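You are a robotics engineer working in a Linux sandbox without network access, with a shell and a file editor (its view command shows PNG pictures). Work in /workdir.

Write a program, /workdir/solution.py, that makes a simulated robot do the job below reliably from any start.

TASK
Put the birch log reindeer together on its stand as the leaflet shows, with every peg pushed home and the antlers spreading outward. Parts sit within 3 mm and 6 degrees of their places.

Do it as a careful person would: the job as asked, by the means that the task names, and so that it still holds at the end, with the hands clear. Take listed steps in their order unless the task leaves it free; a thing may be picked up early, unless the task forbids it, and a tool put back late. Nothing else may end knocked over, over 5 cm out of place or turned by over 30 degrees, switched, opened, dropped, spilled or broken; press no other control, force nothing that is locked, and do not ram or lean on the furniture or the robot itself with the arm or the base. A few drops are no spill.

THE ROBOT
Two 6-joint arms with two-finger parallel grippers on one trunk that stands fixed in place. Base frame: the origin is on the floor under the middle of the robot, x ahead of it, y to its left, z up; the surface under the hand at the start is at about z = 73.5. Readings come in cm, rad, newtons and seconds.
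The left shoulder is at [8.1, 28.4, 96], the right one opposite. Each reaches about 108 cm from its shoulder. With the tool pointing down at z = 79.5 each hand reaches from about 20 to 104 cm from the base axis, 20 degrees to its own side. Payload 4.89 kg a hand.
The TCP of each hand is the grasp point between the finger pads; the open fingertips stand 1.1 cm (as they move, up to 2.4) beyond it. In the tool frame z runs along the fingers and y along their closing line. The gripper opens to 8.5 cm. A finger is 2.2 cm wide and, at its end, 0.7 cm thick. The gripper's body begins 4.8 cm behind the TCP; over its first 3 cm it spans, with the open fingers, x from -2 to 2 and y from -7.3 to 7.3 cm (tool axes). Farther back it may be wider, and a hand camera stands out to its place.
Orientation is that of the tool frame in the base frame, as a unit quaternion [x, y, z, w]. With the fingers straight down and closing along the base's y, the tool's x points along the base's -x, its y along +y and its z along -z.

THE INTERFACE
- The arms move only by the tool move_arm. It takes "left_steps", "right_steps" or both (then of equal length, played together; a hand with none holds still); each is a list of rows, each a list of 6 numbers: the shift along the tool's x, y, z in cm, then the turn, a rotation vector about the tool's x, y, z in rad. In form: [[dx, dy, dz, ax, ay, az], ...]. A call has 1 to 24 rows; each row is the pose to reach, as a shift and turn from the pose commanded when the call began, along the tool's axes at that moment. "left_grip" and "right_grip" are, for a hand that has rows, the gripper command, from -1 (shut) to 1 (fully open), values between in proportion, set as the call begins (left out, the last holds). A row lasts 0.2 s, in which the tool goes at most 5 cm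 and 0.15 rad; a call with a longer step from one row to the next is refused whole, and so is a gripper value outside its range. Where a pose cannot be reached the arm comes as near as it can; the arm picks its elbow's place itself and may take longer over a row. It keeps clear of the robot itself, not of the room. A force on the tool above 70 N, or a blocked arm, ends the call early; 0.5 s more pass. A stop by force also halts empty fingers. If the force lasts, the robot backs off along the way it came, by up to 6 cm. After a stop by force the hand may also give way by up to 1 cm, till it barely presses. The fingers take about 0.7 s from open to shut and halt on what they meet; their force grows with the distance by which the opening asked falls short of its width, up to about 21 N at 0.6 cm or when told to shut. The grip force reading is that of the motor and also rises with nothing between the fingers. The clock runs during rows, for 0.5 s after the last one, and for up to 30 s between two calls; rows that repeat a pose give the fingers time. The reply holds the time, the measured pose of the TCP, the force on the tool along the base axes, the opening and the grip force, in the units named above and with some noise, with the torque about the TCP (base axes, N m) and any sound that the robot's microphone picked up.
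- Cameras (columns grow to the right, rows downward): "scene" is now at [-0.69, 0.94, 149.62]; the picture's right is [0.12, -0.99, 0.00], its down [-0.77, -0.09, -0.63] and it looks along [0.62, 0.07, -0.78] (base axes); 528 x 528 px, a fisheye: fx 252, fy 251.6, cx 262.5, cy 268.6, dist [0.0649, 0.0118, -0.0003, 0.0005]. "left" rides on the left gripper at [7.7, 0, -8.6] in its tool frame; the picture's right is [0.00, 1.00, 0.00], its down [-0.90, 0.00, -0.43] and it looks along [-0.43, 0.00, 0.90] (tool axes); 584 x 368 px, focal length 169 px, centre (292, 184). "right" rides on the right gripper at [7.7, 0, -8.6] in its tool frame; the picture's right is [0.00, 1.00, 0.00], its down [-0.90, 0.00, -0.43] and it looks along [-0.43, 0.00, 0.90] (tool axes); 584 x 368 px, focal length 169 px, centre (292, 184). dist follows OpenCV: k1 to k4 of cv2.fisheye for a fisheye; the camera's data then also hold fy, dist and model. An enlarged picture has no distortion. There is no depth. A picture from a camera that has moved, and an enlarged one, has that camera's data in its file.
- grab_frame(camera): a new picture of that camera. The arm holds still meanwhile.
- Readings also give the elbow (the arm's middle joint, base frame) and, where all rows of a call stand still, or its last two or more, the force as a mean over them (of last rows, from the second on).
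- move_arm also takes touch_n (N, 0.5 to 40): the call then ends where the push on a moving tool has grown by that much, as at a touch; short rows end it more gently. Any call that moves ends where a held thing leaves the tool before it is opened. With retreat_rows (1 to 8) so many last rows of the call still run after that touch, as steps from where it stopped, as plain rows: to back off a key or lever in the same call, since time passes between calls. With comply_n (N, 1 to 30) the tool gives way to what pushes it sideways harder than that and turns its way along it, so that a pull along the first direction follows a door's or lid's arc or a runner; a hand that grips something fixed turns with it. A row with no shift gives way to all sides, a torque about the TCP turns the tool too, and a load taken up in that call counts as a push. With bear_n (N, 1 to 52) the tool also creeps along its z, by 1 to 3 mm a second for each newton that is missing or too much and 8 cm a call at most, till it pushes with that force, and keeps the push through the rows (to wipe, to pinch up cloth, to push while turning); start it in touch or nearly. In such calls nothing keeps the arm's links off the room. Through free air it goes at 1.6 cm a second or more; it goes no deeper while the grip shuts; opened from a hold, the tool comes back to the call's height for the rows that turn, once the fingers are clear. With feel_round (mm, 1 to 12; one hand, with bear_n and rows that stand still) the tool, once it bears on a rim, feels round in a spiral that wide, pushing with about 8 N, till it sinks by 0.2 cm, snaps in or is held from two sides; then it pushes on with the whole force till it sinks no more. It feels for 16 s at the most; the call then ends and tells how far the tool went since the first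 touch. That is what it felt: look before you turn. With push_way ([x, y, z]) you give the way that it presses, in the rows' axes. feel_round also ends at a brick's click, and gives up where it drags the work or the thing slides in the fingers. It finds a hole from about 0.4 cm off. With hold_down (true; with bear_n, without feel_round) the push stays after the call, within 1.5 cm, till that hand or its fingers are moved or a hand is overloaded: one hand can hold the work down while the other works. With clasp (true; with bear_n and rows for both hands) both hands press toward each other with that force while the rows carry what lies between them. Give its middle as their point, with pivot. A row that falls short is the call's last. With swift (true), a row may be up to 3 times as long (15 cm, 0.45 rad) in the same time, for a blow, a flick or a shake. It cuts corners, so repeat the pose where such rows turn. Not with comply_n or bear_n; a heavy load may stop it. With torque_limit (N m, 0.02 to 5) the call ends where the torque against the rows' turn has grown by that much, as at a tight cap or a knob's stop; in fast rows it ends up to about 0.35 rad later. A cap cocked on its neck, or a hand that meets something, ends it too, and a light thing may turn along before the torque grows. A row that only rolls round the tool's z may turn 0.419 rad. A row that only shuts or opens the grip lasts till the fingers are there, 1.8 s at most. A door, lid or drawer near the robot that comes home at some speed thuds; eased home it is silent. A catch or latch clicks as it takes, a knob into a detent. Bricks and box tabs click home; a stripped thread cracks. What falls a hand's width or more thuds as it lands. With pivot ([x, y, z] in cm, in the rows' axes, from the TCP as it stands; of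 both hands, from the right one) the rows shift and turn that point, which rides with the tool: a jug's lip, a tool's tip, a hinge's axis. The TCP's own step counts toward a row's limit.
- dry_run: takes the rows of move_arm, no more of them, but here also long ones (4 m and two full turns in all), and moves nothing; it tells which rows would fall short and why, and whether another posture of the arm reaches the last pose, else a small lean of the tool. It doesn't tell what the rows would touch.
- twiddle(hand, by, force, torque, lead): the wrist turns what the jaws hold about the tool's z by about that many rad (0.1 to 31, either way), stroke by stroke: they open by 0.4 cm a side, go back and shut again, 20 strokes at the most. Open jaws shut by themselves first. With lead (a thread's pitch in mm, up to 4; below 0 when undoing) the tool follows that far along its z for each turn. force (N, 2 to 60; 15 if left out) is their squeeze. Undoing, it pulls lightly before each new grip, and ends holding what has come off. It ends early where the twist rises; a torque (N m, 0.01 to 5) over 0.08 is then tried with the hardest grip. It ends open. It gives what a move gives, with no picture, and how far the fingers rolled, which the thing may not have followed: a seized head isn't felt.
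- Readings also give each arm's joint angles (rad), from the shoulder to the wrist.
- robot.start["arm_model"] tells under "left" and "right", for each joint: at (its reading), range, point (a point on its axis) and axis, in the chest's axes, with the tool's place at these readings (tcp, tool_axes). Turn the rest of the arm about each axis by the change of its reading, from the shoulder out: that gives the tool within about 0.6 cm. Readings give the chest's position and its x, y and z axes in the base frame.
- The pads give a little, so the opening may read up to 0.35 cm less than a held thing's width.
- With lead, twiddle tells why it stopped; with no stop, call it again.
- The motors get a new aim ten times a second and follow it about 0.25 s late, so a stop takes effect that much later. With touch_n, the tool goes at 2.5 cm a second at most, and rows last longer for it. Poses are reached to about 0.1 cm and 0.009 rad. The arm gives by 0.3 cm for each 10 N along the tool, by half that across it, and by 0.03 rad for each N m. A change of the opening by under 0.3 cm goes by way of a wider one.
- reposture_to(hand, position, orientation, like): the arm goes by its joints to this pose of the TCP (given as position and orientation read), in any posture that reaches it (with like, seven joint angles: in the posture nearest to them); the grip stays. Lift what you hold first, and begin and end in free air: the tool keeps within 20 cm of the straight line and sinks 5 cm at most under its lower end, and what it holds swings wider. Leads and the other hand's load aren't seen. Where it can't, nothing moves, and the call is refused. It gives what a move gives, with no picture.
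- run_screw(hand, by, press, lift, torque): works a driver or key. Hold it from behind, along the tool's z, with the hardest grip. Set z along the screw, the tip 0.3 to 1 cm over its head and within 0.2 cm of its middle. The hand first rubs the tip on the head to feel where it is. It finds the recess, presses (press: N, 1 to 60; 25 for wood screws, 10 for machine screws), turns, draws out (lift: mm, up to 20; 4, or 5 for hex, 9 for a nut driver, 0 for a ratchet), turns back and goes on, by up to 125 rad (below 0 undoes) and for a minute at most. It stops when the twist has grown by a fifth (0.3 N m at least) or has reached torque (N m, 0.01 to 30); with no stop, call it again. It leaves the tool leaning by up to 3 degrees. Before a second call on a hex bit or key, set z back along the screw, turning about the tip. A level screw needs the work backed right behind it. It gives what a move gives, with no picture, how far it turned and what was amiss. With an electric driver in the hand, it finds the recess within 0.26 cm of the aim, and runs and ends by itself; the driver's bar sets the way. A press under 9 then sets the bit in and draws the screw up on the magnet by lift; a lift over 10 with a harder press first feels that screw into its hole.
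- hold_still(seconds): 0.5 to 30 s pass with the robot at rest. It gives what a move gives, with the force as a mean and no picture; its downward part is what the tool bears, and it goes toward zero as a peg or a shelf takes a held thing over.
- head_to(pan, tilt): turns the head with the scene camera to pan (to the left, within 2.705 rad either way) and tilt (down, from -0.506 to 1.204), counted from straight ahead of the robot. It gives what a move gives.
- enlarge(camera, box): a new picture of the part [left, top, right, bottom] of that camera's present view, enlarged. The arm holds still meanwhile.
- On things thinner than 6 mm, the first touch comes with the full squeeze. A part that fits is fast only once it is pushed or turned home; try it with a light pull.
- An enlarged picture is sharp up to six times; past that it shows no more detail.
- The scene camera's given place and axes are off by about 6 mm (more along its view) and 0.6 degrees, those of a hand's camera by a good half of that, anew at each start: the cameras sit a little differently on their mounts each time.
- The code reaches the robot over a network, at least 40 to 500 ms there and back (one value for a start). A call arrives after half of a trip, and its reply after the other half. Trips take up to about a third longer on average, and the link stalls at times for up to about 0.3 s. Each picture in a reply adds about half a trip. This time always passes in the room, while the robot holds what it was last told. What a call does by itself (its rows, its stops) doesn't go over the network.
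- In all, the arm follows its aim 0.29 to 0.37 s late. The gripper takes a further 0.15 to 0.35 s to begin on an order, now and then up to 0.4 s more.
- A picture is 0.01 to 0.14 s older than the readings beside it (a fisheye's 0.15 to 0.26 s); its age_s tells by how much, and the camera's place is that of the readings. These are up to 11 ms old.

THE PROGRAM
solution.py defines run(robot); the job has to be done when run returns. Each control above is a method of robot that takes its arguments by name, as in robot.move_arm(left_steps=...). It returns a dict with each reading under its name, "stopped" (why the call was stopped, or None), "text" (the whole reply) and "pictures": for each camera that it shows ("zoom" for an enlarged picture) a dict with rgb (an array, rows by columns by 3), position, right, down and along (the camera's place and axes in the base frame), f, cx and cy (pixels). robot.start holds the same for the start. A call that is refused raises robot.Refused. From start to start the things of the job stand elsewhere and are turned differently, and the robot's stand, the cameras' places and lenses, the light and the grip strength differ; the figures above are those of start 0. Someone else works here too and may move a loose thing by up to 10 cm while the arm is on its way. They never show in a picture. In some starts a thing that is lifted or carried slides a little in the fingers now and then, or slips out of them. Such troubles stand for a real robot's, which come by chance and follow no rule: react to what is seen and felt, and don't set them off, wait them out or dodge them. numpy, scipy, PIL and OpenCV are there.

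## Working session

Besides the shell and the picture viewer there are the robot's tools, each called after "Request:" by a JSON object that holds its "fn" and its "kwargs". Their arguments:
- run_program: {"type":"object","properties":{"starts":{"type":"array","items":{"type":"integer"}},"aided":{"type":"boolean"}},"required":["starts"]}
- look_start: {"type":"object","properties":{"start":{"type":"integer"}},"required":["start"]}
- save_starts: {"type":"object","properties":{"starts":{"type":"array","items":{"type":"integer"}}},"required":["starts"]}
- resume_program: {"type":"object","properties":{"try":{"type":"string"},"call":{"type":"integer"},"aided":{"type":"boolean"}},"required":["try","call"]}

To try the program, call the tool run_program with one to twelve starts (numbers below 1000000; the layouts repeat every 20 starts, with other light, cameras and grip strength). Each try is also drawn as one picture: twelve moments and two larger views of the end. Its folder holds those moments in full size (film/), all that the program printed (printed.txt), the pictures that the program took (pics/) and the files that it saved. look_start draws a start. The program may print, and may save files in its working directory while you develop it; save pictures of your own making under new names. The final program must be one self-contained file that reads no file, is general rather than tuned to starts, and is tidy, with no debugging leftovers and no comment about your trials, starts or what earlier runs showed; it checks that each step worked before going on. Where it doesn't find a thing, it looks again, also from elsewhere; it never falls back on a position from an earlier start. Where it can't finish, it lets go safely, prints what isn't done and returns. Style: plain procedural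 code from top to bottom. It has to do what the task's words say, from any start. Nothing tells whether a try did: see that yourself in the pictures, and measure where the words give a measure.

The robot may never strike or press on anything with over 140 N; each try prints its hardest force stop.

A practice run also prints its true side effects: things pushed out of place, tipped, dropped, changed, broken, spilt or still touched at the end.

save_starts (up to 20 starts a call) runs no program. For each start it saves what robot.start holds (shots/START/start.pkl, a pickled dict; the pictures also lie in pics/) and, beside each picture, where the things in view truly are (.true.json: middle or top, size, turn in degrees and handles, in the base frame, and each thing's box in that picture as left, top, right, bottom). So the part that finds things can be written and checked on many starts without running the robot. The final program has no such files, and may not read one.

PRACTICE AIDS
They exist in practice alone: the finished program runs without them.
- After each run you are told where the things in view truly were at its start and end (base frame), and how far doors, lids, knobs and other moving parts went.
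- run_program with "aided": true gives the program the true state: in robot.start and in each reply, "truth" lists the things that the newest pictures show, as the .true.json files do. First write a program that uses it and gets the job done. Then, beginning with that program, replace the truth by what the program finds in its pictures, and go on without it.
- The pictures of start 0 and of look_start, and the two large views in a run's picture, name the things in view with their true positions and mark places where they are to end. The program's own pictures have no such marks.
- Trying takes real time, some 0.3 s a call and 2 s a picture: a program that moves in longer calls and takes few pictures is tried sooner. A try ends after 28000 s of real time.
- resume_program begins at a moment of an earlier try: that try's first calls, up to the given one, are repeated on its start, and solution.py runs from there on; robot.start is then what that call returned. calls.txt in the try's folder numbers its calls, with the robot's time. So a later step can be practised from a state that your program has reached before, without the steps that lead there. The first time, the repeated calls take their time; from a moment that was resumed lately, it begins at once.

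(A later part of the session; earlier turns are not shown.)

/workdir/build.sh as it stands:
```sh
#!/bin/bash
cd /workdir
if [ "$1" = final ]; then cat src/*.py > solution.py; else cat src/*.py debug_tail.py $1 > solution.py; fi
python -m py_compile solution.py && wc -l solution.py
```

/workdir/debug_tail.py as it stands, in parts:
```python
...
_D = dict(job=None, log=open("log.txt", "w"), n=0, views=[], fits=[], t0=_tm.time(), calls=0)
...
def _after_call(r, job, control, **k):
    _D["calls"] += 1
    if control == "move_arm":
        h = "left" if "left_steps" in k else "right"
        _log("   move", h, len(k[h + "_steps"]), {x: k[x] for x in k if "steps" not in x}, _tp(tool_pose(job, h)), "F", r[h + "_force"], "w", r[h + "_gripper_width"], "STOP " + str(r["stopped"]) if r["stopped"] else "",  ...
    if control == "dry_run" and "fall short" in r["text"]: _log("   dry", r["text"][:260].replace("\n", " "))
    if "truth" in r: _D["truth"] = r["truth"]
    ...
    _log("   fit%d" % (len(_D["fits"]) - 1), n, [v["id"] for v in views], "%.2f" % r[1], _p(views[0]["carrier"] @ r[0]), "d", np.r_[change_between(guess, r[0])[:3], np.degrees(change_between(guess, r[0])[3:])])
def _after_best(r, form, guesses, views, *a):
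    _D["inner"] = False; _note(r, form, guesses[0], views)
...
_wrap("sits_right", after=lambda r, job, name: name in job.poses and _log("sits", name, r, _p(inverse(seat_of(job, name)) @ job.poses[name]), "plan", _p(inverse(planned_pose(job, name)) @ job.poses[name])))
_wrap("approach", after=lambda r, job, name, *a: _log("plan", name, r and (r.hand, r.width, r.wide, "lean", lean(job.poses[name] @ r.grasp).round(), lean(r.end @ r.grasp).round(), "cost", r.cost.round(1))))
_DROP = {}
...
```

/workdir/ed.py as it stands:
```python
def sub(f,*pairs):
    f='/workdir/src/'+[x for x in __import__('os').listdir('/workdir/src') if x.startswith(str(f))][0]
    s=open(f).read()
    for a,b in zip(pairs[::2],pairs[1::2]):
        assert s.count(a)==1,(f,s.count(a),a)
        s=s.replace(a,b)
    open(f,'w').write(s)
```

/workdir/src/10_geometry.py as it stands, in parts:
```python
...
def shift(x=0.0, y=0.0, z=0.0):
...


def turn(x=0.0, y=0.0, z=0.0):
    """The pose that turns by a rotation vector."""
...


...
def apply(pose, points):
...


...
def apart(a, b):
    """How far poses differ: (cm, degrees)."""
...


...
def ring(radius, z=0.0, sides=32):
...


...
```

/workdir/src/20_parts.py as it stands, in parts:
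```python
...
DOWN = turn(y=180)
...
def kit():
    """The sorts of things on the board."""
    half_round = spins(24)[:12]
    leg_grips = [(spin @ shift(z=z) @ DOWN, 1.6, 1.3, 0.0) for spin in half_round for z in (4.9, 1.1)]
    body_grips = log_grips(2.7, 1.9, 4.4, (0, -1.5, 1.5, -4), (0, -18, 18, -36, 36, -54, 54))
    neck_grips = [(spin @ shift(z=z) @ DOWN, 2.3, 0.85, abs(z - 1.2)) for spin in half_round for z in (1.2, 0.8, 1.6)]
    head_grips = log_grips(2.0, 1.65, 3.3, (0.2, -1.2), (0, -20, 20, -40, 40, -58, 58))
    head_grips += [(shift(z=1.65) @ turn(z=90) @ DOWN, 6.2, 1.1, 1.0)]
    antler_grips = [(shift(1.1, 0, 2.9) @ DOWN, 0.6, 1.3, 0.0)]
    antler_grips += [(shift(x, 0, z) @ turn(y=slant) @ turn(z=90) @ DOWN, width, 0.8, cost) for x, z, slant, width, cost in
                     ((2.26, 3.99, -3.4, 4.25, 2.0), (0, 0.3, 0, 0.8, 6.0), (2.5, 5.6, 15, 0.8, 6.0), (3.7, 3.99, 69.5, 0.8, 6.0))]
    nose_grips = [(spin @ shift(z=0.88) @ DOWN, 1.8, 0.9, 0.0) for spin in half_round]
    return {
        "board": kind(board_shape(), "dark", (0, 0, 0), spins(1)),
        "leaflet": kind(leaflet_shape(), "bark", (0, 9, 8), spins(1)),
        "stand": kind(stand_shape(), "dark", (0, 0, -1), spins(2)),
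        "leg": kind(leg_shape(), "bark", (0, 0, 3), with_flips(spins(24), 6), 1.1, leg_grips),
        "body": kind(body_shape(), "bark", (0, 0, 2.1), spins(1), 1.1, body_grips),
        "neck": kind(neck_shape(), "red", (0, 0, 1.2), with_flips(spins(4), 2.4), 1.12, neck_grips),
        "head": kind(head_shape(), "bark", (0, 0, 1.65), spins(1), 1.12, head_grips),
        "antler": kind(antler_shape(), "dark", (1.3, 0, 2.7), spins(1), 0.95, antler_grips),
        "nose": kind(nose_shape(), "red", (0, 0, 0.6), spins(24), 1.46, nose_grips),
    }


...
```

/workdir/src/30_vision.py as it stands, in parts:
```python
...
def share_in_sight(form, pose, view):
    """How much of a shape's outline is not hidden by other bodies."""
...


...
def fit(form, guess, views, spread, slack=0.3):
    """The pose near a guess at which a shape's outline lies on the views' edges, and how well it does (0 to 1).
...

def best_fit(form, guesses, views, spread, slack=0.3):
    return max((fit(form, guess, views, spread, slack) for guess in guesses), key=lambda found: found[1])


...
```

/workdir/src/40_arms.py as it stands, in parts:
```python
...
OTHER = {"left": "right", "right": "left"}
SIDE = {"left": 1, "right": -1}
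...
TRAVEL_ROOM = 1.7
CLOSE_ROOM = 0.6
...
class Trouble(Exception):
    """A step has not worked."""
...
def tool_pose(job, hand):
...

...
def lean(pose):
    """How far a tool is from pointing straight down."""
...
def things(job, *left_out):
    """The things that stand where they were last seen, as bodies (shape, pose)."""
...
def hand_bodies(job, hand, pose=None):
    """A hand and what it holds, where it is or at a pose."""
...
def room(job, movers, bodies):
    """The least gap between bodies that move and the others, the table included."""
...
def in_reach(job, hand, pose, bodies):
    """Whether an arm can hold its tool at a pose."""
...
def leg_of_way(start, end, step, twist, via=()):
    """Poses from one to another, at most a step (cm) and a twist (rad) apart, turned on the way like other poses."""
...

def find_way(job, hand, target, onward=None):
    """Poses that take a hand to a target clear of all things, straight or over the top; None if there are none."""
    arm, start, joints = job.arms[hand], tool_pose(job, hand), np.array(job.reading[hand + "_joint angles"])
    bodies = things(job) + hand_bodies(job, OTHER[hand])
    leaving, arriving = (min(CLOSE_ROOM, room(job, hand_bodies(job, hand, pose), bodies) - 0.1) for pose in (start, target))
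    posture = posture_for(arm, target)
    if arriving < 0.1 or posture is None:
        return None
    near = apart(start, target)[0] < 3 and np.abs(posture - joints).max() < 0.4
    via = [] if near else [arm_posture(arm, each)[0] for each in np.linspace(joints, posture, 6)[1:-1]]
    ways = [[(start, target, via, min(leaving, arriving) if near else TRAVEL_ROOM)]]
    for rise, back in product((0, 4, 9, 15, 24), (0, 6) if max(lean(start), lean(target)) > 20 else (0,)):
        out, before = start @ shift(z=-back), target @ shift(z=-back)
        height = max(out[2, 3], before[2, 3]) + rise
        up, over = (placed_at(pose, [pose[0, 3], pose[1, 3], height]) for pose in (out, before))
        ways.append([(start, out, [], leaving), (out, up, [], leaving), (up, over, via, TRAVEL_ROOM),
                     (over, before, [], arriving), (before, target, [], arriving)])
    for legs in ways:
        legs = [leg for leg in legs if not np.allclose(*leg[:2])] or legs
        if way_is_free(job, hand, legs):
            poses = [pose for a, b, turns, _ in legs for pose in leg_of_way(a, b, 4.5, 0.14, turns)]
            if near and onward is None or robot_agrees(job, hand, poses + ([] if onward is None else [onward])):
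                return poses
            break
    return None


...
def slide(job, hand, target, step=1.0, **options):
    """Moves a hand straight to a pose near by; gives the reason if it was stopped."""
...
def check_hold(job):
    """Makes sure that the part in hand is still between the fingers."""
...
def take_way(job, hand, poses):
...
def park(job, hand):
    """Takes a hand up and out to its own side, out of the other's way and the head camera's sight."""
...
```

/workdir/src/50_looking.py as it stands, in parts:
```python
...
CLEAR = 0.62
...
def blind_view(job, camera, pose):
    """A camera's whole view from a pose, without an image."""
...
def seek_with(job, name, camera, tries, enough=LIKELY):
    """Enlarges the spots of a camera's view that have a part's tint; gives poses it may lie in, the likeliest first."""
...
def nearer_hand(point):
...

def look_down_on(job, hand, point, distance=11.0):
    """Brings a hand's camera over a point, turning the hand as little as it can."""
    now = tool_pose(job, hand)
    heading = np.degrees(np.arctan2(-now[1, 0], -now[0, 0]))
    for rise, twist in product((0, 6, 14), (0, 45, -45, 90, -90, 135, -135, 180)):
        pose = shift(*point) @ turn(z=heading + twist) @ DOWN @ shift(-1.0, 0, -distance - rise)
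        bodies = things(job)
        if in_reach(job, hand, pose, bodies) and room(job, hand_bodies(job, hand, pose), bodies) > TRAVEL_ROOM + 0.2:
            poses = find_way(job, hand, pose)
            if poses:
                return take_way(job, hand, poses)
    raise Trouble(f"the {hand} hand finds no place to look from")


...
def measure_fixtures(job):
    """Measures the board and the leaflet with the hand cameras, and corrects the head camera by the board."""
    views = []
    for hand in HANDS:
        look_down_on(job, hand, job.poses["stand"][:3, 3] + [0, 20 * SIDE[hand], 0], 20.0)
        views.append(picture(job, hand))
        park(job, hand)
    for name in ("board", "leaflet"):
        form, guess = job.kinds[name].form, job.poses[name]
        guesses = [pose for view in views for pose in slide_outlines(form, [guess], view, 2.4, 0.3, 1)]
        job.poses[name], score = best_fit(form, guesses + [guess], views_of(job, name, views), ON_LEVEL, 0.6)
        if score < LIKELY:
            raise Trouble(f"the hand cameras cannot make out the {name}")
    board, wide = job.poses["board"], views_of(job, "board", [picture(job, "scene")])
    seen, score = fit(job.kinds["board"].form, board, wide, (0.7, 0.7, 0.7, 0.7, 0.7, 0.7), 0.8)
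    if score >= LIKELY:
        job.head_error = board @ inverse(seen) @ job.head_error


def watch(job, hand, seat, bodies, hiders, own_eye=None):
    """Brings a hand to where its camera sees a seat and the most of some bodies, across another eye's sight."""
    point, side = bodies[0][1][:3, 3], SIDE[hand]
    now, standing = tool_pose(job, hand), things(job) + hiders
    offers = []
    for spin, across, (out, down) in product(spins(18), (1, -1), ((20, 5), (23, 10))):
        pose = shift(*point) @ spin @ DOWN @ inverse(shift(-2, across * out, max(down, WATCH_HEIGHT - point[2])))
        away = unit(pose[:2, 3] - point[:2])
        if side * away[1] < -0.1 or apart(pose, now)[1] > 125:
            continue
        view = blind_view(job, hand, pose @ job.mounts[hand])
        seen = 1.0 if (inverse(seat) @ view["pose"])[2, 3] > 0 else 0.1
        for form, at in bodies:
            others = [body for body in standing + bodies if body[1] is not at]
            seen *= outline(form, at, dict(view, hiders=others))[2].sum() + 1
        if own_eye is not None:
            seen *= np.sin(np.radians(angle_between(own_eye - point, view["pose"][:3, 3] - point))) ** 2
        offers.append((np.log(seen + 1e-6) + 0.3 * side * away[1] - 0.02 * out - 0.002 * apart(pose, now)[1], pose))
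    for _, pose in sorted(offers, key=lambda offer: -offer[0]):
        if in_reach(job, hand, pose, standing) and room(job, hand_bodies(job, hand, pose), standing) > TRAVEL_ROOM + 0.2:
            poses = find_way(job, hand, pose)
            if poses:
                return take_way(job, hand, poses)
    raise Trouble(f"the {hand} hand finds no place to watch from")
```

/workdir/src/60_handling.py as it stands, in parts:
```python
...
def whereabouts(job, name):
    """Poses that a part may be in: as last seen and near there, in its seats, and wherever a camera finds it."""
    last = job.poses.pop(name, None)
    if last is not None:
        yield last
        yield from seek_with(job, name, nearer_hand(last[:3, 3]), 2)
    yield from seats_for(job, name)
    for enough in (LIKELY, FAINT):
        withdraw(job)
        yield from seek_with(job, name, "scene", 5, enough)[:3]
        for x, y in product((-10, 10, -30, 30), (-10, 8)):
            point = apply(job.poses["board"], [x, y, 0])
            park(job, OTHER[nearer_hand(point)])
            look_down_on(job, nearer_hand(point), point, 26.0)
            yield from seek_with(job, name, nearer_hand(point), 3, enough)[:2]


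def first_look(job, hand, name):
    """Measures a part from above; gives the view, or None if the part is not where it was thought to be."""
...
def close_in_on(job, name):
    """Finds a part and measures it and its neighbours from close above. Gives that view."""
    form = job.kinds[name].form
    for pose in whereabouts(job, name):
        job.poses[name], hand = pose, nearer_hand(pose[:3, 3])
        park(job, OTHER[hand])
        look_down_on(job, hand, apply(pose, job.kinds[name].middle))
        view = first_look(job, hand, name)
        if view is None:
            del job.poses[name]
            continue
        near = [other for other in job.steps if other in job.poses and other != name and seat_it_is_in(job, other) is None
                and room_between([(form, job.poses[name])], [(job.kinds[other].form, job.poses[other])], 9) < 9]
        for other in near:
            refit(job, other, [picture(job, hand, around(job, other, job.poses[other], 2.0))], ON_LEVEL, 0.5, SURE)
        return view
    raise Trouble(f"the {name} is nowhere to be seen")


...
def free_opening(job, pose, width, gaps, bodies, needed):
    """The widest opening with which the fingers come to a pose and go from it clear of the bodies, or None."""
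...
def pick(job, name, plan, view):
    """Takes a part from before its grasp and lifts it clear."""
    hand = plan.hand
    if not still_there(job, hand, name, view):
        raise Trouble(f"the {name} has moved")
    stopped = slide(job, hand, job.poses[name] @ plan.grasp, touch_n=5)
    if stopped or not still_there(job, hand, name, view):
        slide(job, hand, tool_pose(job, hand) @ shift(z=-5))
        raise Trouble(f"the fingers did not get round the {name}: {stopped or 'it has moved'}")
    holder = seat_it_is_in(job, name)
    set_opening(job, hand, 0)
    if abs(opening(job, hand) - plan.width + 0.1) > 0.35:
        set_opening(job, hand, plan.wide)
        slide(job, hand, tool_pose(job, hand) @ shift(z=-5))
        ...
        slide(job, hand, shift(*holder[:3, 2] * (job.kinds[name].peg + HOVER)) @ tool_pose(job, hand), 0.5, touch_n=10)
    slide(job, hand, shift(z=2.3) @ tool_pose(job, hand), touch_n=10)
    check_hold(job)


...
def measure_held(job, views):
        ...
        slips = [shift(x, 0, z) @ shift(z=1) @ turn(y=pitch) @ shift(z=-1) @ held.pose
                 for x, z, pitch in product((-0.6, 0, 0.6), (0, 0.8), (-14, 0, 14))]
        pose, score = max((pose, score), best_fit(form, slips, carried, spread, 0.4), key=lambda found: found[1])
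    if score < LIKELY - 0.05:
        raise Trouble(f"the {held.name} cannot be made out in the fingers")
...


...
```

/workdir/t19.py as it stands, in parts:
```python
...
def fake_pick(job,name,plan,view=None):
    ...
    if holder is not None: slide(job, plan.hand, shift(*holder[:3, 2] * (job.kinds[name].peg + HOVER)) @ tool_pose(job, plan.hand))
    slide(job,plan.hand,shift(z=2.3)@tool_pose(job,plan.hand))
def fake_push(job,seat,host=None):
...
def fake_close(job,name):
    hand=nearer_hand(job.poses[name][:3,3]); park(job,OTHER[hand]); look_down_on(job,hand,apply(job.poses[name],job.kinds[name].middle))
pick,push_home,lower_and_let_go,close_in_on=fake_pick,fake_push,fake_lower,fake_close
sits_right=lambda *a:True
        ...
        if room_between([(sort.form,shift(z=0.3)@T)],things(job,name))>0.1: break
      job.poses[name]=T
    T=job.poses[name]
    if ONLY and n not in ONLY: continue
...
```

```bash
cd /workdir; python - <<'E'
from ed import sub
sub(20,'6.2, 1.1, 1.0)]','6.2, 1.3, 10.0)]')
sub(30,'''def best_fit(form, guesses, views, spread, slack=0.3):
    return max((fit(form, guess, views, spread, slack) for guess in guesses), key=lambda found: found[1])
''','''def best_fit(form, guesses, views, spread, slack=0.3, enough=1.0):
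    """The best of the fits from several guesses, or the first that is good enough."""
    best = (None, -1.0)
    for guess in guesses:
        best = max(best, fit(form, guess, views, spread, slack), key=lambda found: found[1])
        if best[1] >= enough:
            break
    return best
''')
sub(60,'''                 for x, z, pitch in product((-0.6, 0, 0.6), (0, 0.8), (-14, 0, 14))]
        pose, score = max((pose, score), best_fit(form, slips, carried, spread, 0.4), key=lambda found: found[1])
''','''                 for x, pitch, z in product((0, -0.7, 0.7), (0, -15, 15), (0, 0.7, 1.4, 2.1))]
        pose, score = best_fit(form, [pose] + slips, carried, spread, 0.4, CLEAR + 0.05)
''',
'''    slide(job, hand, shift(z=2.3) @ tool_pose(job, hand), touch_n=10)
    check_hold(job)
''','''    headroom = room(job, hand_bodies(job, hand, shift(z=2.3) @ tool_pose(job, hand)), things(job)) > CLOSE_ROOM
    slide(job, hand, shift(z=2.3 if headroom else 0.7) @ tool_pose(job, hand), touch_n=10)
    check_hold(job)
''',
'''            look_down_on(job, nearer_hand(point), point, 26.0)
            yield from seek_with(job, name, nearer_hand(point), 3, enough)[:2]
''','''            if look_down_on(job, nearer_hand(point), point, 26.0):
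                yield from seek_with(job, name, nearer_hand(point), 3, enough)[:2]
''',
'''        look_down_on(job, hand, apply(pose, job.kinds[name].middle))
        view = first_look(job, hand, name)
        if view is None:
''','''        view = look_down_on(job, hand, apply(pose, job.kinds[name].middle), 11.0, name) and first_look(job, hand, name)
        if not view:
''')
sub(50,'''def look_down_on(job, hand, point, distance=11.0):
    """Brings a hand's camera over a point, turning the hand as little as it can."""
    now = tool_pose(job, hand)
    heading = np.degrees(np.arctan2(-now[1, 0], -now[0, 0]))
    for rise, twist in product((0, 6, 14), (0, 45, -45, 90, -90, 135, -135, 180)):
        pose = shift(*point) @ turn(z=heading + twist) @ DOWN @ shift(-1.0, 0, -distance - rise)
        bodies = things(job)
        if in_reach(job, hand, pose, bodies) and room(job, hand_bodies(job, hand, pose), bodies) > TRAVEL_ROOM + 0.2:
            poses = find_way(job, hand, pose)
            if poses:
                return take_way(job, hand, poses)
    raise Trouble(f"the {hand} hand finds no place to look from")
''','''def go_to_best(job, hand, offers, bodies):
    """Brings a hand to the cheapest of some offers (cost, pose) that it can get to; tells if there is one."""
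    for _, pose in sorted(offers, key=lambda offer: offer[0]):
        if in_reach(job, hand, pose, bodies) and room(job, hand_bodies(job, hand, pose), bodies) > TRAVEL_ROOM + 0.2:
            poses = find_way(job, hand, pose)
            if poses:
                take_way(job, hand, poses)
                return True
    return False


def look_down_on(job, hand, point, distance, name=None):
    """Brings a hand's camera over a point, if it can, turning little and with a part there well in sight."""
    now = tool_pose(job, hand)
    heading = np.degrees(np.arctan2(-now[1, 0], -now[0, 0]))
    offers = []
    for rise, slant, twist in product((0, 6, 14, 22), (0, 30), range(-135, 181, 45)):
        pose = shift(*point) @ turn(z=heading + twist) @ DOWN @ turn(y=-slant) @ shift(-1.0, 0, -distance - rise)
        view = dict(blind_view(job, hand, pose @ job.mounts[hand]), hiders=things(job, name))
        seen = share_in_sight(job.kinds[name].form, job.poses[name], view) if name in job.fallen else 1.0
        offers.append((rise / 5 + slant / 20 + abs(twist) / 180 + 10 * (1 - seen), pose))
    return go_to_best(job, hand, offers, things(job))
''',
'''        look_down_on(job, hand, job.poses["stand"][:3, 3] + [0, 20 * SIDE[hand], 0], 20.0)
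''','''        if not look_down_on(job, hand, job.poses["stand"][:3, 3] + [0, 20 * SIDE[hand], 0], 20.0):
            raise Trouble(f"the {hand} hand finds no place to look at the board from")
''',
'''        offers.append((np.log(seen + 1e-6) + 0.3 * side * away[1] - 0.02 * out - 0.002 * apart(pose, now)[1], pose))
    for _, pose in sorted(offers, key=lambda offer: -offer[0]):
        if in_reach(job, hand, pose, standing) and room(job, hand_bodies(job, hand, pose), standing) > TRAVEL_ROOM + 0.2:
            poses = find_way(job, hand, pose)
            if poses:
                return take_way(job, hand, poses)
    raise Trouble(f"the {hand} hand finds no place to watch from")
''','''        offers.append((0.02 * out + 0.002 * apart(pose, now)[1] - 0.3 * side * away[1] - np.log(seen + 1e-6), pose))
    if not go_to_best(job, hand, offers, standing):
        raise Trouble(f"the {hand} hand finds no place to watch from")
''')
sub(40,'''def find_way(job, hand, target, onward=None):''','''def ways_out(job, hand, pose, bodies, needed):
    """Poses next to a hand's pose, this one first, to which it can slide and from which it can rise freely."""
    backs = [pose @ shift(z=-back) for back in (0, 6, 12) if not back or lean(pose) > 20]
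    for out in backs + [shift(*side) @ pose for radius in (3, 7) for side in ring(radius, sides=8)]:
        steps = leg_of_way(pose, out, 2.0, 1.0) + [shift(z=rise) @ out for rise in (1.5, 3, 5, 8, 12)]
        if all(room(job, hand_bodies(job, hand, step), bodies) >= needed for step in steps):
            yield out


def find_way(job, hand, target, onward=None):''',
'''    for rise, back in product((0, 4, 9, 15, 24), (0, 6) if max(lean(start), lean(target)) > 20 else (0,)):
        out, before = start @ shift(z=-back), target @ shift(z=-back)
''','''    outs, befores = (list(islice(ways_out(job, hand, pose, bodies, needed), 1 + (lean(pose) > 20))) or [pose]
                     for pose, needed in ((start, leaving), (target, arriving)))
    for rise, out, before in product((0, 4, 9, 15, 24), outs, befores):
''')
s=open('t19.py').read()
s=s.replace("look_down_on(job,hand,apply(job.poses[name],job.kinds[name].middle))","\n    if not look_down_on(job,hand,apply(job.poses[name],job.kinds[name].middle),11.0,name): raise Trouble('no look')").replace("park(job,OTHER[hand]); \n","park(job,OTHER[hand])\n")
s=s.replace("    slide(job,plan.hand,shift(z=2.3)@tool_pose(job,plan.hand))","    hand=plan.hand; headroom = room(job, hand_bodies(job, hand, shift(z=2.3) @ tool_pose(job, hand)), things(job)) > CLOSE_ROOM\n    slide(job,plan.hand,shift(z=2.3 if headroom else 0.7)@tool_pose(job,plan.hand))")
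s=s.replace("      job.poses[name]=T\n","      job.poses[name]=T; job.fallen.add(name)\n")
open('t19.py','w').write(s)
E
sed -i 's/1 + (lean(pose) > 20)))/2 if lean(pose) > 20 else 1))/' src/40_arms.py
ONLY="[0,1,7,8,12]" timeout 500 python t19.py 2 14 "first antler,second antler" 2>&1 | cut -c1-330
```

```text
#0 first antler [ 0. -2.] down [-0. 1. -0.]: l w0.8 lean 75 -> seat 21; 7s
#1 second antler [ 2. -4.] down [-0. 1. -0.]: l w0.8 lean 60 -> seat 33; 7s
   noway right [ 41. -14.  86.   0.   0.   0.] [ 42. -22.  81.  28.  39. -68.] 0link: 0link: 0link: 1link: 1link: 1link: 1link: 1link: 1link: 1link: 1link:
   noway right [ 41. -14.  86.   0.   0.   0.] [ 42. -22.  81.  42. -31. 102.] 0link: 0link: 0link: 1link: 1link: 1link: 1link: 1link: 1link: 1link: 1link:
   noway right [ 40. -18.  80.  28. -20. 105.] [ 39.  16. 101. -56.  35.  73.] 0room:board 1room:head 1ik 2room:head 2ik 1ik 1ik 2lim 2ik 1ik 1ik 2ik 2ik 1ik 1ik 2ik 2lim 1ik 1ik 2ik 2ik
#7 second antler [24. -3.] down [-0. 1. -0.]: r w0.8 lean 30 FAIL there is no way to carry the second antler to its place 31s
   noway right [ 45.  19. 101. -32. -38. -86.] [ 46. -32. 109.   0.   0.   0.] 0ik 0ik 0ik 0ik 0ik 0ik 0ik 0ik 0ik 0ik 0ik
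#8 first antler [22. -2.] down [-0. -1. -0.]: r w4.25 lean 45 -> seat 45; FAIL there is no free way for the right hand 7s
#12 first antler [24. -9.] down [-0. 1. -0.]: r w0.8 lean 30 -> seat 62; 5s
```

```bash
cd /workdir; python - <<'E'
from ed import sub
sub(60,'''    return free_opening(job, tool, width, (0.3,), bodies, needed) is not None and in_reach(job, hand, tool, bodies)
''','''    """Whether a hand can let go at a pose and get away from it."""
    return free_opening(job, tool, width, (0.3,), bodies, needed) is not None and \\
        all(in_reach(job, hand, pose, bodies) for pose in (tool, shift(z=4) @ tool @ shift(z=-6)))
''')
E
(timeout 560 python t19.py 2 14 "first antler,second antler" > /tmp/a2.txt 2>&1 &  timeout 560 python t19.py 5 14 "first antler,second antler" > /tmp/a5.txt 2>&1 & wait); cat /tmp/a2.txt /tmp/a5.txt
```

```text
#0 first antler [ 0. -2.] down [-0. 1. -0.]: l w0.8 lean 75 -> seat 21; 9s
#1 second antler [ 2. -4.] down [-0. 1. -0.]: l w0.8 lean 60 -> seat 33; 8s
#2 first antler [11. 5.] down [-0. 1. -0.]: r w0.8 lean 45 -> seat 76; 7s
#3 second antler [18. -2.] down [-0. 1. -0.]: r w0.8 lean 45 -> seat 47; 6s
#4 first antler [25. -1.] down [-0. 1. -0.]: r w4.25 lean 30 -> seat 60; 5s
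#5 second antler [24. -0.] down [-0. 1. -0.]: r w0.8 lean 45 -> seat 46; 6s
#6 first antler [-4. 5.] down [-0. 1. -0.]: l w4.25 lean 45 -> seat 45; 6s
#7 second antler [24. -3.] down [-0. 1. -0.]: r w0.8 lean 30 -> holder 61; r w0.6 lean 0 -> seat 1; 52s
#8 first antler [22. -2.] down [-0. -1. -0.]: r w4.25 lean 60 -> seat 30; 13s
#9 second antler [12. 3.] down [-0. 1. -0.]: r w4.25 lean 0 -> rest [ 0. 1. -0.] 0; l w4.25 lean 30 -> seat 60; 55s
#10 first antler [21. 2.] down [-0. 1. -0.]: r w4.25 lean 45 -> seat 45; 4s
#11 second antler [ 22. -12.] down [-0. -1. -0.]: l w4.25 lean 0 -> seat 90; 14s
#12 first antler [24. -9.] down [-0. 1. -0.]: r w0.8 lean 30 -> seat 62; 5s
#13 second antler [ 29. -11.] down [-0. 1. -0.]: l w0.8 lean 15 -> seat 95; 9s
#0 first antler [23. 0.] down [-0. 1. -0.]: r w0.8 lean 45 -> seat 76; 10s
#1 second antler [-3. 12.] down [-0. -1. -0.]: l w4.25 lean 15 -> seat 75; 8s
#2 first antler [10. 11.] down [-0. -1. -0.]: l w0.8 lean 30 -> seat 61; 27s
#3 second antler [ 9. -0.] down [-0. 1. -0.]: r w0.8 lean 0 -> rest [ 0. 1. -0.] 0; l w0.8 lean 45 -> seat 47; 48s
#4 first antler [ 2. -4.] down [-0. -1. -0.]: l w0.8 lean 0 -> rest [-0. -1. -0.] 0; l w4.25 lean 45 -> seat 45; 38s
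#5 second antler [0. 5.] down [-0. 1. -0.]: l w0.8 lean 30 FAIL there is no way to carry the second antler to its place 11s
#6 first antler [ 3. -4.] down [-0. -1. -0.]: l w0.8 lean 45 -> seat 75; 7s
#7 second antler [-2. 8.] down [-0. -1. -0.]: l w4.25 lean 30 -> seat 60; 9s
#8 first antler [ 9. 10.] down [-0. 1. -0.]: l w4.25 lean 30 -> seat 60; 5s
#9 second antler [11. -7.] down [-0. -1. -0.]: r w0.8 lean 45 -> seat 47; 6s
#10 first antler [ 2. -3.] down [-0. -1. -0.]: l w4.25 lean 60 -> seat 30; 6s
#11 second antler [20. 3.] down [-0. -1. -0.]: r w0.8 lean 45 -> seat 47; 5s
#12 first antler [12. 11.] down [-0. -1. -0.]: r w4.25 lean 0 -> rest [-0. -1. -0.] 0; l w4.25 lean 45 -> seat 45; 58s
#13 second antler [ 9. -10.] down [-0. -1. -0.]: l w0.8 lean 45 -> seat 47; 5s
```

```bash
cd /workdir; python - <<'E'
s=open('debug_tail.py').read()
s=s.replace('''    _D["calls"] += 1
''','''    _D["calls"] += 1
    if _tm.time() - _D["t0"] > _D.get("cap", 4300): raise RuntimeError("time cap")
''')
s=s.replace('def _after_best(r, form, guesses, views, *a):','def _after_best(r, form, guesses, views, *a):')
s=s.replace('''r and (r.hand, r.width, r.wide, "lean", lean(job.poses[name] @ r.grasp).round(), lean(r.end @ r.grasp).round(), "cost", r.cost.round(1))''','''r and "%s w%.2f open %.1f lean %.0f %.0f cost %.1f" % (r.hand, r.width, r.wide, lean(job.poses[name] @ r.grasp), lean(r.end @ r.grasp), r.cost)''')
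open('debug_tail.py','w').write(s)
E
echo '_DROP.update(leg=0.15, body=0.3, neck=0.5, head=0.3, antler=0.45, nose=0.6)' > drop.py; ./build.sh drop.py
```

```text
1827 solution.py
```

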